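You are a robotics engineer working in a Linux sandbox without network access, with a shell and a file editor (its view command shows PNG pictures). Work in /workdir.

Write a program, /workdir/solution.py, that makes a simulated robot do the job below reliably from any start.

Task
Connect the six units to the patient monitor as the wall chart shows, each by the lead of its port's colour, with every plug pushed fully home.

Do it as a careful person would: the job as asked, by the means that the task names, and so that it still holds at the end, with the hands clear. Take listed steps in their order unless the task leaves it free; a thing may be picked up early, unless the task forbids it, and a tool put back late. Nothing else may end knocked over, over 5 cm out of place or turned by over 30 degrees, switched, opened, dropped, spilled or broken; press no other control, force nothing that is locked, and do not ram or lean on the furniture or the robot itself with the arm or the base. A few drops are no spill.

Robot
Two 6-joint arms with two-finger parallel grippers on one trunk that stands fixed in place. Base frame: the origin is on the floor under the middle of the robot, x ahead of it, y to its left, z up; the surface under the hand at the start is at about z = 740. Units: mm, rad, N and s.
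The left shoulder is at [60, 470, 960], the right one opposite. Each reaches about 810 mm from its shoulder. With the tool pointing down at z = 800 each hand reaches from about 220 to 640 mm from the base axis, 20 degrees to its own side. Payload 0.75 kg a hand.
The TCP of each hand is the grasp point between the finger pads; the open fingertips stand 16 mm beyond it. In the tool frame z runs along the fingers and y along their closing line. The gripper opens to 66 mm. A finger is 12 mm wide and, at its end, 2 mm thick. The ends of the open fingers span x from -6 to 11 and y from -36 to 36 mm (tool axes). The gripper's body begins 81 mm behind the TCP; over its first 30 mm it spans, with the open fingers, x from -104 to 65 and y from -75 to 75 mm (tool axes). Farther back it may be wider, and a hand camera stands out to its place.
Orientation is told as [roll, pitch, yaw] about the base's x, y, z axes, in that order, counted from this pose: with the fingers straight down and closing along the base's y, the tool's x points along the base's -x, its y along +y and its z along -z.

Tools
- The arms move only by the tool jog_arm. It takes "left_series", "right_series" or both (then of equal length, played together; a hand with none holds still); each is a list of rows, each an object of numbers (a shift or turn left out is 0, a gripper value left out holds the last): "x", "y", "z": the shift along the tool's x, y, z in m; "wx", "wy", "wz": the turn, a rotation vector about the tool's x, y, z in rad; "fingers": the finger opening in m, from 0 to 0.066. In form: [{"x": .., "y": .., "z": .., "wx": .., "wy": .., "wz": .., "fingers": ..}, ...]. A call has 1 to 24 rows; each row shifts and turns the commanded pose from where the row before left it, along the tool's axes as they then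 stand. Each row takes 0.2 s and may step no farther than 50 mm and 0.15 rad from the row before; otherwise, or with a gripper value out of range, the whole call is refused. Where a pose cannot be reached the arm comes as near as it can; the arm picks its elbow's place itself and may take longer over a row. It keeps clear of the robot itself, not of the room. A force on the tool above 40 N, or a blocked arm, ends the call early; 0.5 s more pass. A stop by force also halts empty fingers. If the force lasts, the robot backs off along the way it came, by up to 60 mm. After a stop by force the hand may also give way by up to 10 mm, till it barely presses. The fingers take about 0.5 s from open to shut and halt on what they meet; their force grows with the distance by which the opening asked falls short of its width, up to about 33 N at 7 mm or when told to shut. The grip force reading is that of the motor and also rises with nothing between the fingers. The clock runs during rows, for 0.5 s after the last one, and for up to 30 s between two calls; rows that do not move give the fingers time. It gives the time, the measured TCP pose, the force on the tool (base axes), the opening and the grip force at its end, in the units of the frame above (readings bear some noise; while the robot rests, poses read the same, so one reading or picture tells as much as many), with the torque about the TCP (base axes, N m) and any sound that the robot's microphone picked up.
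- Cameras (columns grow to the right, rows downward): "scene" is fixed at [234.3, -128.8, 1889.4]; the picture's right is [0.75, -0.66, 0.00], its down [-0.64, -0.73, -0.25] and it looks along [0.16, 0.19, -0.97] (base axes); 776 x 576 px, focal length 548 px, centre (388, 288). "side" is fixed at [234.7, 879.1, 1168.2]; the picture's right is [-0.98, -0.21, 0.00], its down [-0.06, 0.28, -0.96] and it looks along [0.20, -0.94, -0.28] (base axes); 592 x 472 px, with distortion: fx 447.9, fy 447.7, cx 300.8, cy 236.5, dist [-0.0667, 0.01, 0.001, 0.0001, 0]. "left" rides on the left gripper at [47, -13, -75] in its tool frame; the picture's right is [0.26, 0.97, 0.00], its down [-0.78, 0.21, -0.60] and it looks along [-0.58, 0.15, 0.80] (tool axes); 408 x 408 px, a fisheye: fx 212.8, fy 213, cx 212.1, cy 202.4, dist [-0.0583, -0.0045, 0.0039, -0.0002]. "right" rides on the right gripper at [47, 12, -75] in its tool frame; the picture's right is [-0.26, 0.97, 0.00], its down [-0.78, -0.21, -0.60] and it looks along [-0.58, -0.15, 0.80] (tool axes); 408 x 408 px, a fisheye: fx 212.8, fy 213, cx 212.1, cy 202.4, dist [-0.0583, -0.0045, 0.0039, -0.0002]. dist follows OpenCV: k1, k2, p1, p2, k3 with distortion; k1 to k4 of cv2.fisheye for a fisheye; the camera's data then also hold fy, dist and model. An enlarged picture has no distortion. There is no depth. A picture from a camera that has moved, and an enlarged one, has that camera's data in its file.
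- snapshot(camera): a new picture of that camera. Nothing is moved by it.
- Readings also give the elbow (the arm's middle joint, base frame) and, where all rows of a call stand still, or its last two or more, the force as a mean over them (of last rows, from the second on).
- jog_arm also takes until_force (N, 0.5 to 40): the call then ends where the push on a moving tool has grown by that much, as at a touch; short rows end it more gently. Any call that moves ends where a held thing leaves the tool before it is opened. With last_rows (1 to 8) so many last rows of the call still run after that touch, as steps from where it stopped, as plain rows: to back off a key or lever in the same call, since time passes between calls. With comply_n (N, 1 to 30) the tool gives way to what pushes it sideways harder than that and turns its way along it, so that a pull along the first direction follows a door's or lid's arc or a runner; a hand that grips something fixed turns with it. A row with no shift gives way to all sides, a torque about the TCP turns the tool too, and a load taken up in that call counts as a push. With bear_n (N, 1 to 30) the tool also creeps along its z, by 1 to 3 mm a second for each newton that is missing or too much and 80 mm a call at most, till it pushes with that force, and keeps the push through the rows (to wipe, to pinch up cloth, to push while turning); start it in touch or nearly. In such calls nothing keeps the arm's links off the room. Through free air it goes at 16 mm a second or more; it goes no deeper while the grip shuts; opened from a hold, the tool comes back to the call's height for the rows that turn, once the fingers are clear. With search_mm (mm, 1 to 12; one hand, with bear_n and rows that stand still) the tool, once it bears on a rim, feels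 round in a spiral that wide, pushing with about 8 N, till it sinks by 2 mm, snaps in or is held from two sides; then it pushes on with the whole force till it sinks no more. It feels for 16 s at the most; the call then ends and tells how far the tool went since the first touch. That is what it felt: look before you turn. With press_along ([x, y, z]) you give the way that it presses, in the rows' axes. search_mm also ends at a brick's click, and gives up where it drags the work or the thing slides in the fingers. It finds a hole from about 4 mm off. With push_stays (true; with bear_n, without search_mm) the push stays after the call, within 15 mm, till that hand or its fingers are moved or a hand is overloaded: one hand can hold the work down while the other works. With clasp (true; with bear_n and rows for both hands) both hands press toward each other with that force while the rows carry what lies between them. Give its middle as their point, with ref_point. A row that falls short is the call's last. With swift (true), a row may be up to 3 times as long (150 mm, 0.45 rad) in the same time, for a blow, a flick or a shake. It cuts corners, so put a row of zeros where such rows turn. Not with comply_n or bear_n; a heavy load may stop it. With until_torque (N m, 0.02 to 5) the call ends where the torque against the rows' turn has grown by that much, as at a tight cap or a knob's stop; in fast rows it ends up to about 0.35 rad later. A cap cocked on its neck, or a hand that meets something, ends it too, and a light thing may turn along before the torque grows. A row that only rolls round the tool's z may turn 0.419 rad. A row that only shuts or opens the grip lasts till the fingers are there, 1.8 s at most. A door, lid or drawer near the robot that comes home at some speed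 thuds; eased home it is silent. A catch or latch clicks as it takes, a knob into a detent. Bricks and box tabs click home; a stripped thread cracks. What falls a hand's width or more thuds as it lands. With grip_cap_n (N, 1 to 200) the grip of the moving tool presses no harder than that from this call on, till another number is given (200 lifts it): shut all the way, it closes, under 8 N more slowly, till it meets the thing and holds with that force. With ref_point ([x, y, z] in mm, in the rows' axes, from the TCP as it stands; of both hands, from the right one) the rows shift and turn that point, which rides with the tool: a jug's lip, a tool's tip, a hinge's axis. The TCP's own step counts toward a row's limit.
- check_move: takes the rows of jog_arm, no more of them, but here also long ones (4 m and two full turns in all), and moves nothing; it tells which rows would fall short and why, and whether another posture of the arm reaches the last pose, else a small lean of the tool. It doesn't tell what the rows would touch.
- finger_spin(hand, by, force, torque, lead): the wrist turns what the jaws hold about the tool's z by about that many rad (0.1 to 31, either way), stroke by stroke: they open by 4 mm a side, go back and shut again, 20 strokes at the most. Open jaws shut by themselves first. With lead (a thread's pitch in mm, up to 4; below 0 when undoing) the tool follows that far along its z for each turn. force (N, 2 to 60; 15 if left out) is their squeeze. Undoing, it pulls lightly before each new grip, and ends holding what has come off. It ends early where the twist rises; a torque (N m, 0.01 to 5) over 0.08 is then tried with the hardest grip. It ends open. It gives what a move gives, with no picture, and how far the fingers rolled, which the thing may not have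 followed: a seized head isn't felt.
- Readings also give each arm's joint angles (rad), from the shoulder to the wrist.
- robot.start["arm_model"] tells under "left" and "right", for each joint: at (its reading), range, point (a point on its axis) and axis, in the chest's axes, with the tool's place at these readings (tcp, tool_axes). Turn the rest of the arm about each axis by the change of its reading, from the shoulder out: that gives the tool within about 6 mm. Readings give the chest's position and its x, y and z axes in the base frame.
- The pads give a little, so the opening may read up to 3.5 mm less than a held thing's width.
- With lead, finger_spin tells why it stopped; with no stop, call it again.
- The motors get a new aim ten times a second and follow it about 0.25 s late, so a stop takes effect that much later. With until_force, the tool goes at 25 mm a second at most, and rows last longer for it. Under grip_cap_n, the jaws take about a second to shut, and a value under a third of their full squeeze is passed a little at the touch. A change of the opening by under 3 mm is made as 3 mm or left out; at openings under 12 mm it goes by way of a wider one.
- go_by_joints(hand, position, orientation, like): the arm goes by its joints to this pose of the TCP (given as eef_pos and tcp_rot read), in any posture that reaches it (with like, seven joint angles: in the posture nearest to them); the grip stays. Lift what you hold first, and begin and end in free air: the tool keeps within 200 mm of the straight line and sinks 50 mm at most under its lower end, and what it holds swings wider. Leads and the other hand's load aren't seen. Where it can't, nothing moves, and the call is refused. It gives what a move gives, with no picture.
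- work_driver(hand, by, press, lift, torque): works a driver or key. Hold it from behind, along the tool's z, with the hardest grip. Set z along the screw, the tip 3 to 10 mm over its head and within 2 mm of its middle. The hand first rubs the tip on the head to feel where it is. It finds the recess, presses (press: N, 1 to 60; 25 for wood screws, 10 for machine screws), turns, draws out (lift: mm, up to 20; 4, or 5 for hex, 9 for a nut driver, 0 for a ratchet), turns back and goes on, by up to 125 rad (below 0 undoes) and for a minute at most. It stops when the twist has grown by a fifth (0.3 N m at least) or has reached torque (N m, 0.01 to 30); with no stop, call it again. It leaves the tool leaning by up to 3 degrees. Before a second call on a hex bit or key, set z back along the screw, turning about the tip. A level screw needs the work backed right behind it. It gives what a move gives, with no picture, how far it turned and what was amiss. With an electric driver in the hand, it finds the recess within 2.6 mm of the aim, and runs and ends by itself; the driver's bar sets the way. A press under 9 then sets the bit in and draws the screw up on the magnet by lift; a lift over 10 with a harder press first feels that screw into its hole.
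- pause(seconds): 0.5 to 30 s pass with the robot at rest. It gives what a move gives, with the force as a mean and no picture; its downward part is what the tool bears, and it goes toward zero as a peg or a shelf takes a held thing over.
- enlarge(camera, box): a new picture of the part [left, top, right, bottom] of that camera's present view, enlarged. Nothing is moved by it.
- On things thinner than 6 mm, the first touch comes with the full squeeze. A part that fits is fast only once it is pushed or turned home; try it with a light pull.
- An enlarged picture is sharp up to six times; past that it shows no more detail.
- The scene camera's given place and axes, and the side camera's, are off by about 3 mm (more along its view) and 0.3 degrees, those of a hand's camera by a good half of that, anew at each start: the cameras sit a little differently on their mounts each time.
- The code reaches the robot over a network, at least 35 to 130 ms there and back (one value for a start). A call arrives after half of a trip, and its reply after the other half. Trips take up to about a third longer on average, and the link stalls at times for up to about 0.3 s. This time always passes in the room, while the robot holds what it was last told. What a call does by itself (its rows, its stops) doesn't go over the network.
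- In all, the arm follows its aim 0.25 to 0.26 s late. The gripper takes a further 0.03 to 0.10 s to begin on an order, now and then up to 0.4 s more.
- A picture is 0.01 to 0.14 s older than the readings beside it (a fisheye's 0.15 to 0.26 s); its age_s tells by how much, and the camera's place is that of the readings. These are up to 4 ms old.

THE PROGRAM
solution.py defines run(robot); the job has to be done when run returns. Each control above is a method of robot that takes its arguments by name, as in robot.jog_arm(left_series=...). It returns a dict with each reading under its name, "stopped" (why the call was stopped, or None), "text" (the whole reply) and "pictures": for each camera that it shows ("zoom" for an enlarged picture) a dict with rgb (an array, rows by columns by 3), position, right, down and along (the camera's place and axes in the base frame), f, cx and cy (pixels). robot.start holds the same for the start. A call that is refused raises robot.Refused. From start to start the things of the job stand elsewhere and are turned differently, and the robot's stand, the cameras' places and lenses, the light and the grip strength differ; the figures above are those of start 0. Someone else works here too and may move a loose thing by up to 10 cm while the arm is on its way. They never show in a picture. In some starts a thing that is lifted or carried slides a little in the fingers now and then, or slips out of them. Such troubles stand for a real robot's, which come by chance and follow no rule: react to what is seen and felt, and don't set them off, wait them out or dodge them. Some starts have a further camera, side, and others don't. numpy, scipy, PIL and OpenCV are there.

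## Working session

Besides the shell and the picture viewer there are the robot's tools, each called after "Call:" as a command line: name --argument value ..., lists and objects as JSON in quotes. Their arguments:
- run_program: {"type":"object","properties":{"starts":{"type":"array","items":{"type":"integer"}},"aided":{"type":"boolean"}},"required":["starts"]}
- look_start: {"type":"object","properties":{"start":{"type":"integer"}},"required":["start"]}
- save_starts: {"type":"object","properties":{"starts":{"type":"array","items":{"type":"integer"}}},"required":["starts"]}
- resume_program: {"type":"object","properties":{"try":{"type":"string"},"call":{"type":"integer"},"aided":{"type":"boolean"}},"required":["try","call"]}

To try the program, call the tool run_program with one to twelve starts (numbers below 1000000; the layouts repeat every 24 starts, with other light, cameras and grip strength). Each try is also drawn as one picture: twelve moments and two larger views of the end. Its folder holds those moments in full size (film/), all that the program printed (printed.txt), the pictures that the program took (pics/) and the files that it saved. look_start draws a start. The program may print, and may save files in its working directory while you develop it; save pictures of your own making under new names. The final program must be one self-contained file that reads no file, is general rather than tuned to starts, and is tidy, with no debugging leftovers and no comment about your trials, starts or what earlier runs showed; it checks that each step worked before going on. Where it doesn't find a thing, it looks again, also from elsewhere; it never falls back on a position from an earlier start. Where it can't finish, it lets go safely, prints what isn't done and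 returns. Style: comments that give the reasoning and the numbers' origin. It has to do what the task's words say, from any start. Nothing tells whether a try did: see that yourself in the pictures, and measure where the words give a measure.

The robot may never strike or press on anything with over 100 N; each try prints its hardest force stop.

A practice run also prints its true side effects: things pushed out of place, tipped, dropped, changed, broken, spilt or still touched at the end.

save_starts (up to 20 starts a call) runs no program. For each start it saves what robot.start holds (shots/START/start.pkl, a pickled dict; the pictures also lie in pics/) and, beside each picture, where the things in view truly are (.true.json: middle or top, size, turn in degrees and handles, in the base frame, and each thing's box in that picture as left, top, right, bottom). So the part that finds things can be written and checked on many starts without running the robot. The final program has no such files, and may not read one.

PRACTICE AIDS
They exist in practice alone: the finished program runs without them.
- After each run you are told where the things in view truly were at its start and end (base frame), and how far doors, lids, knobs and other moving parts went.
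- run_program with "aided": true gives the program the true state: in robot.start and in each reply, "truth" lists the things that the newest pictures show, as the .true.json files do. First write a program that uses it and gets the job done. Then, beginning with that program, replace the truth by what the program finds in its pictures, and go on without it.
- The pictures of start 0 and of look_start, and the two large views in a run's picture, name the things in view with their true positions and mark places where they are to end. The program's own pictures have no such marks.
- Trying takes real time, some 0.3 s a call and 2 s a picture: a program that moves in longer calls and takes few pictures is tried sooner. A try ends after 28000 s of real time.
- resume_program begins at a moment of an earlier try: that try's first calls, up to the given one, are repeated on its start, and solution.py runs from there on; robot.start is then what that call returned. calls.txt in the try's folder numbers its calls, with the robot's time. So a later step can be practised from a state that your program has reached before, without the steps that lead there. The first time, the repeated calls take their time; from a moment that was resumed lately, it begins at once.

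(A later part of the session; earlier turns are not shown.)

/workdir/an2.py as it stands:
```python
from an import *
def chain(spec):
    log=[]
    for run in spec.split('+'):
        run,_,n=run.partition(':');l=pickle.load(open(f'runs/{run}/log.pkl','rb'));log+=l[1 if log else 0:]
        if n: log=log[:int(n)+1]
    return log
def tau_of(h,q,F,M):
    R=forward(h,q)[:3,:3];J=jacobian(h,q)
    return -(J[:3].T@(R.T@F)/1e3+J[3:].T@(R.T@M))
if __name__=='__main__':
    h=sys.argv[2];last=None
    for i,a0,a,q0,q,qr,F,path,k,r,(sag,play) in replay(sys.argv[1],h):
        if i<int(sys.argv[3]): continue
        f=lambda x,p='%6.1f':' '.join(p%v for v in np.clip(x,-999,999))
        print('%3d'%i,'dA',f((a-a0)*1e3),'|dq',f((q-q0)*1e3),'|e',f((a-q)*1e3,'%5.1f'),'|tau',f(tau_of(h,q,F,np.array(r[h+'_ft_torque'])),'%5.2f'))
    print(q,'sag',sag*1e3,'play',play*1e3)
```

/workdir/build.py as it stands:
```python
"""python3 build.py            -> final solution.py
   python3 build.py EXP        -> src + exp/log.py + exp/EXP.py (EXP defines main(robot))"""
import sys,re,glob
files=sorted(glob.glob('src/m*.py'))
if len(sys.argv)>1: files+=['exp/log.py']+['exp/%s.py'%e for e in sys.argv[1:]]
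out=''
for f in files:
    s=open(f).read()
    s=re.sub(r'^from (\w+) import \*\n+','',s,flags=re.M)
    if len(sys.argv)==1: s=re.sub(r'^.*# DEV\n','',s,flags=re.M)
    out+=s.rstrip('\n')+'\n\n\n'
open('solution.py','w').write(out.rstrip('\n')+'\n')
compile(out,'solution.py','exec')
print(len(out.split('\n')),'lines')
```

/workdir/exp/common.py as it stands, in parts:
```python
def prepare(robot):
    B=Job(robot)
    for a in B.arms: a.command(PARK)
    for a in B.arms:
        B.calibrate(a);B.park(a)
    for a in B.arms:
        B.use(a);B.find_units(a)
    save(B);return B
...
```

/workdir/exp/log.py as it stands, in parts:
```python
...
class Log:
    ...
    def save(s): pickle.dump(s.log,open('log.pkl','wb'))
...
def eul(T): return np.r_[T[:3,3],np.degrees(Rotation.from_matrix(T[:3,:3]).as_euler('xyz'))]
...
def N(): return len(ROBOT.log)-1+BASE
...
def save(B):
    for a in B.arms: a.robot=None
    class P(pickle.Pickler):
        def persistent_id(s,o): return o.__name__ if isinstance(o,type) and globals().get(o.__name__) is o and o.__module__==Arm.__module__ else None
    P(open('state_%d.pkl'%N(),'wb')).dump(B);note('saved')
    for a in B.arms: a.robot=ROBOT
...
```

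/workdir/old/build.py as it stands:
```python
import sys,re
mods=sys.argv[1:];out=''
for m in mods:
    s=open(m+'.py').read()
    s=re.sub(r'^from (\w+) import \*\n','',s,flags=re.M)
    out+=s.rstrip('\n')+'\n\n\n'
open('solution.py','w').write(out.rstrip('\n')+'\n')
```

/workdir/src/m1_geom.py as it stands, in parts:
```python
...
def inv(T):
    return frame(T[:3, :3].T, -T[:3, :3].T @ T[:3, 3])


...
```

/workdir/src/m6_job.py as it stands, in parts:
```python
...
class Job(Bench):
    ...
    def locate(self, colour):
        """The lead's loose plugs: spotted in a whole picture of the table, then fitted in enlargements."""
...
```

```bash
cd /workdir && cat src/m4_room.py src/m5_scene.py exp/log.py exp/common.py exp/e7.py exp/e8.py; cat show.py strip.py; ls; ls runs
```

```text
from m3_arm import *

# ---------------------------------------------------------------- keeping clear
def box(T, low, high, margin):
    """An obstacle: the box from low to high in the frame T, to be cleared by margin."""
    low, high = np.array(low, float), np.array(high, float)
    return inv(along(T, *(low + high) / 2)), (high - low) / 2, margin


def shell(low, high, spacing=24):
    """Points on the faces of a box."""
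    grid = np.array(list(itertools.product(*(np.linspace(a, b, int((b - a) / spacing) + 2) for a, b in zip(low, high)))))
    return grid[(np.isclose(grid, low) | np.isclose(grid, high)).any(1)]


# The hand in the tool frame, from side views of it: sections through a finger (z, the two ends in x, thickness),
# and the finger rail, the motor, the camera, and the housing that stands out on the other side.
FINGER_SECTIONS = np.array([[16, 0, 10, 2], [0, -5, 13, 7], [-18, -11, 17, 13], [-37, -17, 23, 20], [-54, -25, 33, 35],
                            [-80, -25, 27, 42]], float)
HAND_POINTS = np.vstack([shell([-25, -58, -100], [25, 58, -62]), shell([-32, -35, -150], [32, 35, -100]),
                         shell([44, -25, -90], [68, 25, -70]),
                         [[x, y, z] for y in (-22, 0, 22) for x, z in ((-102, -96), (-111, -117), (-75, -138), (-66, -112),
                                                                      (-84, -104), (-93, -128), (-48, -120))]])
ARM_RADIUS = 36.


def hand_points(opening):
    z = np.r_[16:-37:-9, -45, -54, -67, -80]
    near, far, thick = (np.interp(-z, -FINGER_SECTIONS[:, 0], column) for column in FINGER_SECTIONS[:, 1:].T)
    fingers = [np.c_[x, side * (opening / 2 + y), z] for x in (near, far) for y in (0 * thick, thick) for side in (-1, 1)]
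    return np.vstack(fingers + [HAND_POINTS])


def clearance(arm, qs, boxes, opening, held=None, share=1):
    """For each posture, how many mm the arm (and a held plug's points) keeps beyond a share of the boxes' margins."""
    joints, _, R, tcp = links(arm.hand, np.atleast_2d(qs))
    local = hand_points(opening) if held is None else np.vstack([hand_points(opening), held])
    hand = local @ R.transpose(0, 2, 1) + tcp[:, None]
    elbow, wrist = joints[:, 2:3], joints[:, 3:4]
    limbs = np.hstack([elbow + np.linspace(0, 1, 8)[:, None] * (wrist - elbow), wrist + 35 * R[:, None, :, 2]])
    points = np.hstack([hand, limbs])
    radii = np.r_[np.zeros(len(local)), np.full(limbs.shape[1], ARM_RADIUS)]
    # The hand must also stay off its own upper arm.
    upper = elbow - SHOULDER[arm.hand]
    lever = hand - SHOULDER[arm.hand]
    foot = np.clip((lever * upper).sum(-1) / (UPPER @ UPPER), 0, 1)
    least = norm(lever - foot[..., None] * upper).min(1) - 75
    middle = (points.min((0, 1)) + points.max((0, 1))) / 2
    extent = np.ptp(points, axis=(0, 1)) / 2 + ARM_RADIUS
    for into, half, margin in boxes:
        if (np.abs(apply(into, middle)) - np.abs(into[:3, :3]) @ extent - half).max() < margin + 30:
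            beyond = np.abs(apply(into, points)) - half
            distance = norm(np.maximum(beyond, 0)) + np.minimum(beyond.max(-1), 0)
            least = np.minimum(least, (distance - radii).min(1) - share * margin)
    return np.minimum(least, 30)


def plan(start, goal, free, rng, tries=150):
    """A joint path from start to goal whose postures all pass free(); None if none is found.

    Two random trees grow towards each other (RRT-connect); the path is then straightened.
    """
    def open_way(a, b):
        qs = np.linspace(a, b, int(norm((b - a) * [3, 3, 3, 1, 1.5, 1]) / .07) + 2)[1:]
        return free(qs[::-4]).all() and free(qs).all()

    if open_way(start, goal):
        return [goal]
    trees = [[start]], [[goal]]
    for i in range(tries):
        grown, other = trees[i % 2], trees[1 - i % 2]
        # Raising the arm is what mostly helps, so the samples lean that way.
        aim = start + rng.uniform(-.1, 1.1) * (goal - start) + rng.normal([0, -.3, -.05, 0, 0, 0], [.2, .25, .25, .4, .4, .4])
        branch = min(grown, key=lambda path: norm(path[-1] - aim))
        aim = branch[-1] + (aim - branch[-1]) * min(1, rng.uniform(.2, 1.5) / norm(aim - branch[-1]))
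        if not open_way(branch[-1], aim):
            continue
        grown.append(branch + [aim])
        for rest in sorted(other, key=lambda path: norm(path[-1] - aim))[:2]:
            if open_way(aim, rest[-1]):
                path = (grown[-1] + rest[::-1])[::-1 if i % 2 else 1]
                route, at = [], 0
                while at < len(path) - 1:
                    at = next(k for k in range(len(path) - 1, at, -1) if k == at + 1 or open_way(path[at], path[k]))
                    route.append(path[at])
                return route
    return None


# ---------------------------------------------------------------- calibration
class Calibration:
    """Finds the joints' zero errors, the cameras' mounts, the table's height and the devices' places together.

    The readings are degrees off, but by constant errors of the joints. Every sighting of an upright device
    whose port lies at a known height constrains these errors, and a least-squares fit over all sightings
    leaves about 0.5 mm.
    """
    # Doubt before any sighting: waist, shoulder, elbow and the three wrist joints, then the camera's mount.
    ARM_DOUBT = np.array([.03, .012, .012, .08, .05, .08, 2.5, 2.5, 2.5, .004, .004, .004])

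    def __init__(self, arms):
        self.arms, self.sightings, self.devices, self.table = arms, [], {}, TABLE
        self.cov = spread(*np.tile(self.ARM_DOUBT, len(arms)), 2.)

    def slopes(self, name, arm, q):
        """How the device's pose as seen from posture q changes with each unknown."""
        T, tool = self.devices[name], forward(arm.hand, q)
        first = 12 * len(self.arms)
        a, d = 12 * self.arms.index(arm), first + 1 + 3 * list(self.devices).index(name)
        J = np.zeros((6, first + 1 + 3 * len(self.devices)))
        J[:, a:a + 6] = -adjoint(inv(T) @ tool) @ jacobian(arm.hand, q)
        J[:, a + 6:a + 12] = -adjoint(inv(T) @ tool @ arm.mount)
        J[2, first] = J[0, d] = J[1, d + 1] = J[5, d + 2] = 1
        return J

    def doubt(self, name, arm, q):
        J = self.slopes(name, arm, q)
        return J @ self.cov @ J.T

    def add(self, name, fit):
        self.sightings.append((name, fit.view, inv(fit.view.pose) @ fit.pose, *fit.evidence()))
        self.devices.setdefault(name, fit.pose)
        first, count = 12 * len(self.arms), len(self.devices)
        prior = np.r_[np.tile(self.ARM_DOUBT, len(self.arms)), 2., np.tile([300, 300, 1], count)] ** -2.
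        for _ in range(4):
            for key, T in self.devices.items():
                self.devices[key] = upright([*T[:2, 3], self.table + PORT_HEIGHT], yaw_of(T))
            known = np.concatenate([np.r_[arm.offsets, offset(arm.given_mount, arm.mount)] for arm in self.arms])
            H, g = np.diag(prior), -prior * np.r_[known, self.table - TABLE, np.zeros(3 * count)]
            for key, view, seen, info, pull in self.sightings:
                view.place()
                J = self.slopes(key, view.arm, view.readings + view.arm.offsets)
                miss = offset(seen, inv(view.pose) @ self.devices[key])
                H, g = H + J.T @ info @ J, g + J.T @ (pull - info @ miss)
            step = np.linalg.solve(H, g)
            for arm, change in zip(self.arms, step[:first].reshape(-1, 12)):
                arm.offsets, arm.mount = arm.offsets + change[:6], nudge(arm.mount, change[6:])
            self.table += step[first]
            for key, (x, y, yaw) in zip(list(self.devices), step[first + 1:].reshape(-1, 3)):
                self.devices[key] = nudge(self.devices[key], np.array([x, y, step[first], 0, 0, yaw]))
        self.cov = np.linalg.inv(H)
from m4_room import *

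# ---------------------------------------------------------------- the bench
STAND = box(np.eye(4), [-400, -610, 0], [182, 610, 834], 8)  # the slab that carries the arms
OPEN = 66.
PARK = np.array([0., -.45, 1.75, 0., 1.5, 0.])               # drawn back, clear of the bench and of the other arm


def sight_pose(arm, eye, target, towards, roll):
    """The tool pose that puts the camera at eye and the target in the direction towards (tool axes)."""
    line = unit(target - eye)
    level = unit(np.cross([0, 0, 1], line))
    R = turn(roll * line) @ Rotation.align_vectors([line, level], [unit(towards), [0, 1, 0]], [1e4, 1])[0].as_matrix()
    return frame(R, eye - R @ arm.mount[:3, 3])


class Bench:
    """What is known of the monitor and the units, and moves that keep clear of them."""

    def __init__(self, robot):
        self.arms = [Arm(robot, hand) for hand in SHOULDER]
        self.calibration = Calibration(self.arms)
        self.devices = self.calibration.devices
        self.rng = np.random.default_rng(1)

    @property
    def table(self):
        return self.calibration.table

    def obstacles(self, margin):
        boxes = [STAND, box(np.eye(4), [-100, -900, 0], [1200, 900, self.table], margin)]
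        if 'monitor' not in self.devices:
            return boxes + [box(np.eye(4), [440, -900, 0], [1200, 900, 960], margin)]
        monitor = self.devices['monitor']
        boxes += [box(monitor, [0, -121, -40], [112, 121, 172], margin), box(monitor, [130, -900, -40], [400, 900, 900], 0)]
        if all(colour in self.devices for colour in COLOURS):
            return boxes + [box(self.devices[colour], [0, -35, -40], [112, 35, 112], margin) for colour in COLOURS]
        return boxes + [box(monitor, [-50, -700, -40], [200, 700, 112], margin)]

    def hidden(self, view, P):
        """Whether a device stands between the camera and the points."""
        covered = np.zeros(P.shape[:-1], bool)
        for name, T in self.devices.items():
            centre, half = ([57, 0, 65], [55, 120, 105]) if name == 'monitor' else ([57, 0, 10], [55, 34, 50])
            covered |= crosses_box(apply(inv(T), view.eye), apply(inv(T), P), centre, half) < 1
        return covered

    def free(self, arm, margin, ends=(), opening=None, held=None):
        """A test of postures. The margin shrinks towards the ends of a move, which may lie close to things."""
        boxes, ends = self.obstacles(margin), [links(arm.hand, q)[3] for q in ends]

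        def test(qs):
            share = np.min([np.ones(len(qs))] + [norm(links(arm.hand, qs)[3] - end) / 150 for end in ends], 0)
            return arm.within(qs, .03) & (clearance(arm, qs, boxes, opening or arm.opening, held, share) > 0)
        return test

    def travel(self, arm, q, margin=25, opening=None):
        route = plan(arm.q, q, self.free(arm, margin, [arm.q, q], opening), self.rng)
        if route is None:
            raise Trouble(f'no free way for the {arm.hand} arm')
        arm.swing(route, rest=3, fingers=opening)

    def park(self, arm):
        self.travel(arm, PARK)

    def viewpoints(self, arm, target, low, high, count, margin, roll=.3):
        """Postures from which the camera, somewhere in the box low to high, sees the target past the fingers."""
        options = []
        for _ in range(count):
            towards = np.array([5, 0, 16]) - arm.mount[:3, 3] + self.rng.uniform([0, -12, 0], [18, 12, 0])
            T = sight_pose(arm, self.rng.uniform(low, high), target, towards, self.rng.uniform(-roll, roll))
            options += [q for q in arm.postures(T) if abs(q[4]) > .25]
        options = np.reshape(options, (-1, 6))
        return options[self.free(arm, margin)(options)] if len(options) else options

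    def calibrate(self, arm, wanted=7):
        """Sights the monitor from the postures that tell most about the arm's errors."""
        count = 0
        for _ in range(2 * wanted):
            if count < 2:
                target = apply(self.devices['monitor'], [0, 0, 50]) if self.devices else np.array([520., 0, 820])
                options = self.viewpoints(arm, target, [170, -120, 960], [260, 120, 1060], 20, 70)
                q = min(options, key=lambda q: norm(q - arm.q) - 3 * np.sign(q[4]))
            else:
                monitor = self.devices['monitor']
                target = apply(monitor, [0, 0, 55])
                options = self.viewpoints(arm, target, target + [-330, -230, 30], target + [-170, 230, 220], 80, 50, 1.)
                precision = np.linalg.inv(spread(.7, .7, .7, .003, .003, .003))
                q = max(options, key=lambda q: np.linalg.slogdet(
                    np.eye(6) + precision @ self.calibration.doubt('monitor', arm, q))[1] - .1 * norm(q - arm.q))
            self.travel(arm, q, 45)
            view = arm.view(target, 170 if count == 0 else 135)
            guess = find_row(view, self.table + PORT_HEIGHT)
            if guess is None:
                note('no row')  # DEV
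                continue
            fit = Fit(view, guess, spread(8, 4, 4, .07, .07, .07), device_model('monitor'))
            note(arm.hand, q, fit.hits, '%.2f' % fit.share, eul(fit.pose))  # DEV
            if fit.share > .7 and fit.hits > 200:
                self.calibration.add('monitor', fit)
                note('     ', np.degrees(arm.offsets), eul(self.devices['monitor']), self.table)  # DEV
                count += 1
                if count == wanted:
                    return
        if count < 4:
            raise Trouble('the monitor was not found')

    def face(self, arm, target, low, high):
        """Turns the camera on a target, by the nearest free posture that has it in a box relative to the target."""
        options = self.viewpoints(arm, target, target + low, target + high, 30, 30)
        if not len(options):
            raise Trouble(f'the {arm.hand} camera finds no place to look from')
        self.travel(arm, min(options, key=lambda q: norm(q - arm.q) - 3 * np.sign(q[4])), opening=OPEN)

    def find_units(self, arm):
        """Looks along the arm's side of the monitor, further views following only while a unit is missing."""
        monitor = self.devices['monitor']
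        for y, x in ((240, -250), (370, -250), (170, -170), (300, -170), (450, -220), (540, -250), (280, -300)):
            if sum((T[1, 3] - monitor[1, 3]) * arm.side > 100 for T in self.devices.values()) == 3:
                return
            target = apply(monitor, [-15, arm.side * y, 0])
            self.face(arm, target, [x - 30, -60, 150], [x + 30, 60, 200])
            view = arm.view(target, 125)
            for colour in COLOURS:
                guess = None if colour in self.devices else find_plate(view, monitor, colour)
                if guess is not None:
                    fit = Fit(view, guess, spread(3, 3, 1, .004, .004, .2), device_model(colour))
                    note(colour, fit.hits, eul(inv(monitor) @ fit.pose))  # DEV
                    if fit.share > .7 and fit.hits > 55:
                        self.calibration.add(colour, fit)
import pickle,time,traceback,os,io
np.set_printoptions(precision=2,suppress=True,linewidth=200)
class Log:
    def __init__(s,robot): s.robot=robot;s.log=[('start',{},robot.start)];s.start=robot.start;s.Refused=robot.Refused;s.t=0
    def __getattr__(s,n):
        if n.startswith('__'): raise AttributeError(n)
        def f(**k):
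            t=time.time();r=getattr(s.robot,n)(**k);s.t+=time.time()-t;s.log.append((n,k,r));return r
        return f
    def save(s): pickle.dump(s.log,open('log.pkl','wb'))
ROBOT=None
def run(robot):
    global ROBOT
    ROBOT=robot=Log(robot);t=time.time()
    try: main(robot)
    finally:
        robot.save();print('calls',len(robot.log)-1,'real %.0f s, in calls %.0f s'%(time.time()-t,robot.t))
def eul(T): return np.r_[T[:3,3],np.degrees(Rotation.from_matrix(T[:3,:3]).as_euler('xyz'))]
def fromeul(e): return frame(Rotation.from_euler('xyz',np.radians(e[3:])).as_matrix(),e[:3])
BASE=0
def N(): return len(ROBOT.log)-1+BASE
def note(*a):
    with open('notes.txt','a') as f: print(N(),*a,file=f)

def save(B):
    for a in B.arms: a.robot=None
    class P(pickle.Pickler):
        def persistent_id(s,o): return o.__name__ if isinstance(o,type) and globals().get(o.__name__) is o and o.__module__==Arm.__module__ else None
    P(open('state_%d.pkl'%N(),'wb')).dump(B);note('saved')
    for a in B.arms: a.robot=ROBOT
def restore(run,n):
    global BASE
    class U(pickle.Unpickler):
        def persistent_load(s,p): return globals()[p]
    B=U(open('/workdir/runs/%s/state_%d.pkl'%(run,n),'rb')).load();BASE=n
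    for a in B.arms: a.robot=ROBOT
    return B
def extra(r): return [l for l in r['text'].split('\n') if l and not l.startswith(('left_','right_','time','chest','left joints allow','right joints allow','stops so far'))]
def prepare(robot):
    B=Job(robot)
    for a in B.arms: a.command(PARK)
    for a in B.arms:
        B.calibrate(a);B.park(a)
    for a in B.arms:
        B.use(a);B.find_units(a)
    save(B);return B
def say(A,P,col,tag):
    note(tag,eul(inv(P)@along(A.pose@A.held,14+TIP[col])).round(1),'F',(P[:3,:3].T@A.force).round(0),A.opening,*extra(A.reply))
def raw(A,rows,**k):
    A.read(ROBOT.jog_arm(**{A.hand+'_series':rows},**k));A.aim=A.readings.copy()
def watch(P,start=0,cam='side'):
    c=pickle.load(open('/workdir/shots/%d/start.pkl'%start,'rb'))['pictures'][cam]
    X=apply(inv(camera_pose(c)),apply(P,[-10,0,0]));u,v=X[:2]/X[2]*c['f']+[c['cx'],c['cy']]
    ROBOT.enlarge(camera=cam,box=[int(u-49),int(v-39),int(u+49),int(v+39)])
def upto(B,col,name):
    plugs=sorted(B.locate(col),key=lambda T:T[0,3])
    for plug in plugs[::-1 if name=='monitor' else 1]:
        way=B.way_in(col,plug,name)
        if way: break
    A=way[0];B.pick(col,plug,*way);B.inspect(A,col);B.carry(A,col,*B.approach(A,A.held,col,name));B.inspect(A,col);B.sight_port(A,col,name);save(B);return A
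def main(robot):
    B=restore('020_start0',54)
    for name in ('black','monitor'):
        B.connect('black',name);save(B)
    B.park(B.busy)
def main(robot):
    B=restore('025_start0',75);A=B.arms[1];col='black';P=B.port(col,'monitor');reach=14+TIP[col];ax=P[:3,0]
    at=lambda d:along(P,d-reach)@inv(A.held);tip=lambda:apply(A.pose@A.held,[reach,0,0])
    lead=A.aim-A.q
    for F in (0,3,7,11,14,17,20,23,26):
        d=apply(inv(P),tip())[0];aim=nearest(A.hand,at(d+1.5+1.5*(F==0)),A.q)+lead+A.lean(tip(),F*ax)
        if F<5: A.command(aim)
        else: A.send(A.steps([aim],6),rest=2)
        say(A,P,col,'push %d lead %.0f'%(F,1e3*(A.aim-A.readings)[0]))
        if 'snap' in A.reply['text'] or norm(A.force)>36: break
    watch(P);save(B);B.home.add((col,'monitor'))
    A.relax();say(A,P,col,'relax');watch(P);B.inspect(A,col);A.grip(28);say(A,P,col,'open');watch(P)
    A.glide(shifted(along(A.pose,0,0,-25),[0,0,25]),rest=2);watch(P)
import sys,pickle,cv2,numpy as np
from mont import mont
def show(run,idx=None,cols=4,w=408,out='v/a.png',kind=None):
    log=pickle.load(open(f'runs/{run}/log.pkl','rb'));ims=[]
    for i,(n,k,r) in enumerate(log):
        if i==0 or not isinstance(r,dict) or (idx is not None and i not in idx): continue
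        for name,c in r.get('pictures',{}).items():
            if kind and name!=kind: continue
            im=c['rgb'][:,:,::-1]
            if k.get('camera') in('left','right'): im=im[::-1,::-1]
            im=cv2.resize(im,(w,w*im.shape[0]//im.shape[1]),interpolation=cv2.INTER_CUBIC);cv2.putText(im,str(i),(5,20),0,.7,(0,255,255),2);ims.append(im)
    mont(ims,cols,out)
if __name__=='__main__':
    show(sys.argv[1],eval(sys.argv[2]),int(sys.argv[3]),int(sys.argv[4]),kind=sys.argv[5] if len(sys.argv)>5 else None)
import sys,pickle,cv2,numpy as np
from mont import mont
log=pickle.load(open(f'runs/{sys.argv[1]}/log.pkl','rb'));base=int(sys.argv[2]);x,y,w,h=eval(sys.argv[3]);ims=[]
for i,(n,k,r) in enumerate(log):
    if k.get('camera')=='side':
        im=r['pictures']['zoom']['rgb'][y:y+h,x:x+w,::-1];im=(255*(im/255)**.6).astype(np.uint8);W=int(sys.argv[5]);im=cv2.resize(im,(W,W*h//w),interpolation=cv2.INTER_CUBIC);cv2.putText(im,str(i+base),(5,20),0,.7,(0,255,255),2);ims.append(im)
mont(ims,int(sys.argv[4]),'v/a.png')
an.py
an2.py
an3.py
arm.py
ba.py
base.py
build.py
dbg.py
exp
expbase.py
mont.py
old
pics
plot.py
runs
shots
show.py
solution.py
src
start0
strip.py
t1.py
t10.py
t11.py
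t12.py
t2.py
t3.py
t4.py
t5.py
t6.py
t7.py
t8.py
t9.py
v
vis.py
002_start1
004_start0
005_start0
006_start0
006_start17
007_start0
008_start0
009_start0
010_start0
010_start5
011_start0
011_start3
011_start8
012_start0
013_start0
013_start8
014_start0
015_start0
016_start0
017_start0
018_start0
019_start0
020_start0
021_start0
022_start0
023_start0
024_start0
025_start0
026_start0
```

```bash
cd /workdir && for r in 016 021 023 025 026; do echo == $r; cat runs/${r}_start0/notes.txt 2>/dev/null | cut -c1-220 | tail -28; cat runs/${r}_start0/printed.txt | cut -c1-200 | tail -8; done; cat an3.py; ls runs/026_start0 runs/026_start0/film
```

```text
== 016
82 push [ 4.9  -0.18  2.49 -0.25  0.88  0.48] F [-24.79  16.78   4.68] 16.7 []
83 push [ 5.03 -0.25  2.4  -0.25  1.    0.47] F [-27.61  18.68   5.83] 16.7 []
84 push [ 8.21 -0.76  2.37 -0.26  0.8   0.47] F [-21.67  14.69   2.93] 16.7 ['heard: snap']
85 push [ 9.49 -0.83  2.34 -0.11  0.8   0.4 ] F [-25.5   17.34   5.19] 16.7 []
86 push [ 9.55 -0.93  2.17  0.18  1.04  0.22] F [-28.61  19.2    6.16] 16.7 []
87 push [ 9.68 -0.92  2.08  0.27  1.17  0.18] F [-32.19  21.22   8.23] 16.7 []
88 saved
calls 25 real 51 s, in calls 50 s
== 021
57   fits black [(97, '0.85', [396, -369, 747, -1, 1, -112]), (96, '0.84', [354, -352, 747, -1, 1, -112])]
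57 way black black [ 353.57 -352.17  747.4    -1.3     0.94 -111.52] right tilt 45 [ 0.63  0.61  1.77 -0.39  1.47  2.76]
60   fits black [(76, '0.97', [354, -353, 746, 0, 0, -112]), (18, '0.24', [350, -364, 746, 0, -1, -111])]
60 standoff 76 [ 0.38  0.97 -1.87  0.98 -0.94 -0.38]
62 near 65 0.98 [-0.07  0.11  0.34 -0.03  0.57 -0.21] [ 354.22 -353.13  745.5    -0.39   -0.04 -112.1 ]
63 grip at [ 0.03  0.86  0.24  0.16  0.01 -0.02]
64 shut 16.7 33.1
66 in hand 21 1.00 [ 0.55  0.3   0.45  0.11 -0.77 -0.06]
69 in hand 23 1.00 [ 0.39  0.37  0.36  0.09 -2.78  0.2 ]
70 port 72 1.00 [-1.57 -0.11  0.22  0.01  0.03  0.04]
70 saved
71 at [-17.2  -0.1   2.2   0.4  -0.1  -0.2] F [-4. -5.  3.] 16.7
72 at [-7.2 -0.4 -1.2 -0.1  0.1 -0.2] F [-4. -4.  3.] 16.7
73 at [-4.6 -0.1 -0.5 -0.2  0.1 -0. ] F [-2. -0. -5.] 16.7
74 push [ 0.5  0.7  0.4 -0.2  0.1  0.1] F [-4. -4.  3.] 16.7
75 push [ 2.4  0.6 -2.  -0.3  0.4  0. ] F [-7. -6.  3.] 16.7
76 push [ 4.3  0.6 -2.2 -0.2  0.5 -0. ] F [-13.  -8.   8.] 16.7
77 push [ 6.1  0.7 -2.1 -0.3  0.6 -0. ] F [-18. -10.  12.] 16.7
78 push [ 8.   2.1 -2.5 -0.2  0.8  0.3] F [-17. -10.  10.] 16.7
79 push [ 9.1  2.8 -2.9 -0.2  0.8  0.4] F [-20. -10.  11.] 16.7
80 push [10.4  3.8 -3.  -0.1  0.9  0.4] F [-19.  -9.  12.] 16.7
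81 push [15.5  4.8 -3.6 -0.1  0.9  0.8] F [-11.  -4.   4.] 16.7
82 push [16.9  4.9 -3.9 -0.1  1.   0.7] F [-17.  -7.   8.] 16.7
83 push [17.1  4.8 -4.  -0.1  1.   0.7] F [-23. -11.  12.] 16.7
84 push [17.1  5.1 -4.2 -0.1  1.1  0.8] F [-28. -14.  16.] 16.7
85 push [17.   5.1 -4.3 -0.2  1.1  0.8] F [-31. -15.  19.] 17.0
    B.connect('black',name);save(B)
    ~~~~~~~~~^^^^^^^^^^^^^^
  File "solution.py", line 1196, in connect
    self.insert(arm, colour, name)
    ~~~~~~~~~~~^^^^^^^^^^^^^^^^^^^
  File "solution.py", line 1172, in insert
    raise Trouble(f'the {colour} plug did not go into the {name}')
<run_path>.Trouble: the black plug did not go into the black
== 023
60   fits black [(76, '0.97', [354, -353, 745, 0, 0, -112]), (15, '0.20', [349, -366, 746, 0, 0, -110])]
60 standoff 76 [ 0.33  0.43 -2.24  0.98 -0.87 -0.28]
62 near 66 1.00 [ 0.09  0.03  0.36  0.07  0.5  -0.15] [ 354.08 -353.27  745.49   -0.23    0.05 -112.09]
63 grip at [-0.55 -0.25  0.73 -0.12 -0.02  0.5 ]
64 shut 16.7 33.0
66 in hand 23 1.00 [ 0.11  0.12  0.08 -0.34 -0.69  0.03]
69 in hand 7 0.30 [ 0.32  0.18  0.04 -0.1  -0.06 -0.  ]
70 port 175 0.90 [-0.91 -0.3   0.06 -0.07  0.06 -0.05]
70 saved
71 at [-19.1   1.5   2.3  -0.1  -0.    0.4] F [ -5. -11.   3.] 16.7
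72 at [-6.4 -1.4 -0.8  0.  -0.2 -0.1] F [ -6. -13.   4.] 16.7
73 at [-5.6  1.2 -0.2  0.2  0.3 -0.1] F [ -5. -15.   4.] 16.7
74 at [-4.4 -2.4 -4.7 -0.9 -0.1  0.6] F [2. 5. 0.] 16.7
75 at [-1.8  2.4  4.3  0.5  0.2 -0.4] F [ -6. -13.   3.] 16.7
75 saved
77 push [ 1.3  1.8  3.9  0.7  0.1 -0.7] F [ -6. -14.   3.] 16.7
79 push [ 1.3  1.8  3.5  0.6  0.2 -0.7] F [ -6. -13.   3.] 16.7
81 push [ 1.3  4.   3.2  0.6  0.3 -0.5] F [ -8. -16.   3.] 16.7
83 push [ 1.1  4.8  3.5  0.6  0.3 -0.3] F [ -9. -16.   4.] 16.7
85 push [ 1.1  5.1  3.4  0.5  0.4 -0.3] F [-10. -17.   5.] 16.7
87 push [ 1.1  5.1  3.4  0.4  0.3 -0.3] F [-10. -16.   5.] 16.7
89 push [ 1.4  6.5  2.5  0.5  0.5 -0.2] F [-11. -18.   5.] 16.7
91 push [ 1.3  6.9  2.3  0.5  0.6 -0.2] F [-12. -18.   5.] 16.7
93 push [ 1.4  7.5  1.7  0.5  0.6 -0.2] F [-13. -19.   5.] 16.7
95 push [ 1.4  9.2  1.1  0.5  0.7 -0. ] F [-14. -20.   6.] 16.7
97 push [1.5 9.9 0.5 0.4 0.8 0.2] F [-15. -20.   6.] 16.7
99 push [ 1.3 10.7  0.5  0.4  0.9  0.1] F [-16. -21.   6.] 16.7
101 in hand 8 0.35 [ 0.22  0.2   0.02  0.01 -0.74 -0.03]
calls 47 real 79 s, in calls 76 s
== 025
71 at [-21.1   1.5   1.9  -0.3   0.    0.4] F [ -6. -11.   4.] 16.7
72 at [-11.2  -2.9  -1.4   0.1   0.2  -0.3] F [ -5. -11.   3.] 16.7
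73 at [-9.6  0.7 -0.4  0.2  0.2  0. ] F [ -6. -13.   3.] 16.7
74 at [-3.8 -0.5  0.8 -0.2 -0.  -0.1] F [ -6. -14.   3.] 16.7
75 at [-1.9  2.3 -0.7  0.1 -0.2  0.2] F [-4. -8.  3.] 16.7
75 saved
77 push 0 [ 1.6 -0.5 -1.  -0.1 -0.   0.1] F [-4. -8.  5.] 16.7
79 push 3 [ 2.8 -0.4 -0.9 -0.  -0.2  0.3] F [-4. -1.  2.] 16.7
81 push 6 [ 4.1 -0.4 -0.8 -0.   0.1  0. ] F [-13. -14.   4.] 16.7
83 push 9 [ 4.8 -0.5 -0.7  0.1  0.  -0.1] F [-11.  -4.   2.] 16.7
85 push 12 [ 5.7 -0.4 -0.9 -0.1  0.3  0.1] F [-21. -17.   4.] 16.7
87 push 15 [ 6.1 -0.5 -1.  -0.1  0.4  0.1] F [-21. -13.   3.] 16.7
    A.command(aim);say(A,P,col,'push %d'%F);watch(P)
    ~~~~~~~~~^^^^^
  File "solution.py", line 665, in command
    self.check()
    ~~~~~~~~~~^^
  File "solution.py", line 671, in check
    raise Trouble(f'the {self.hand} arm was stopped: {self.reply["stopped"] or "out of reach"}')
<run_path>.Trouble: the right arm was stopped: stopped (right hand): the arm was blocked; the commanded pose is now the measured one
== 026
76 push 0 lead -3 [ 1.6 -0.4 -0.9 -0.1 -0.   0.1] F [-4. -7.  4.] 16.7
77 push 3 lead -27 [ 2.7  0.  -0.8 -0.1 -0.   0.4] F [-6. -6.  3.] 16.7
78 push 7 lead -54 [ 4.4 -0.3 -0.7  0.1  0.1  0.3] F [-13. -12.   3.] 16.7
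79 push 11 lead -85 [ 5.7 -0.3 -0.7 -0.   0.1  0.2] F [-17. -12.   3.] 16.7
80 push 14 lead -108 [ 6.  -0.4 -0.8  0.   0.1  0.1] F [-20. -13.   4.] 16.7
    else: A.send(A.steps([aim],6),rest=2)
          ~~~~~~^^^^^^^^^^^^^^^^^^^^^^^^^
  File "solution.py", line 586, in send
    self.check()
    ~~~~~~~~~~^^
  File "solution.py", line 671, in check
    raise Trouble(f'the {self.hand} arm was stopped: {self.reply["stopped"] or "out of reach"}')
<run_path>.Trouble: the right arm was stopped: stopped in row 5 (right hand): the arm was blocked; the commanded pose is now the measured one
from an2 import *
def table(run,h,base=0,lo=0,hi=999):
    log=chain(run);last=None;out=[]
    for i,(n,k,r) in enumerate(log):
        if not isinstance(r,dict) or h+'_joint angles' not in r: continue
        qr=np.array(r[h+'_joint angles'])[[0,1,3,4,5,6]]*SENSE[h]
        if n=='go_by_joints' and k['hand']==h:
            a=np.array(k['like'])[[0,1,3,4,5,6]]*SENSE[h]
            if lo<=i+base<=hi: out.append((i+base,a,qr,last,r))
            last=(a,qr,r['time'])
        elif n=='jog_arm': last=(None,qr,r['time'])
    return out
if __name__=='__main__':
    f=lambda x,p='%4.0f':' '.join(p%v for v in np.clip(x,-999,999))
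    for i,a,q,last,r in table(sys.argv[1],sys.argv[2],*map(int,sys.argv[3:])):
        print(i,'dA',f((a-last[0])*1e3) if last and last[0] is not None else ' '*29,'|dq',f((q-last[1])*1e3) if last else '','|e',f((a-q)*1e3),'| dt %.1f'%(r['time']-last[2]) if last else '')
runs/026_start0:
calls.txt
film
film.png
log.pkl
notes.txt
printed.txt
solution.py

runs/026_start0/film:
00_148s.png
01_148s.png
02_148s.png
03_157s.png
04_157s.png
05_157s.png
06_157s.png
07_157s.png
08_157s.png
09_163s.png
10_163s.png
11_163s.png
```

```bash
cd /workdir
cat > exp/e9.py <<'EOF'
def main(robot):
    B=prepare(robot);M=B.devices['monitor'];print('saved',N(),'monitor',eul(M)[[0,1,5]].round())
    f=lambda T:tuple(eul(inv(M)@T)[[0,1,5]].round().astype(int).tolist())
    print(*[c[:3]+str(f(B.devices[c])) if c in B.devices else c+' MISSING' for c in ('red','blue','yellow','orange','green','black')])
    found={}
    for c in ('black','green','orange','yellow','blue','red'):
        try: found[c]=B.locate(c)
        except Exception as e: print(c,repr(e));found[c]=[]
    print('plugs',[len(v) for v in found.values()])
    B.found=found;save(B)
EOF
python3 build.py common e9
```

```text
1288 lines
```

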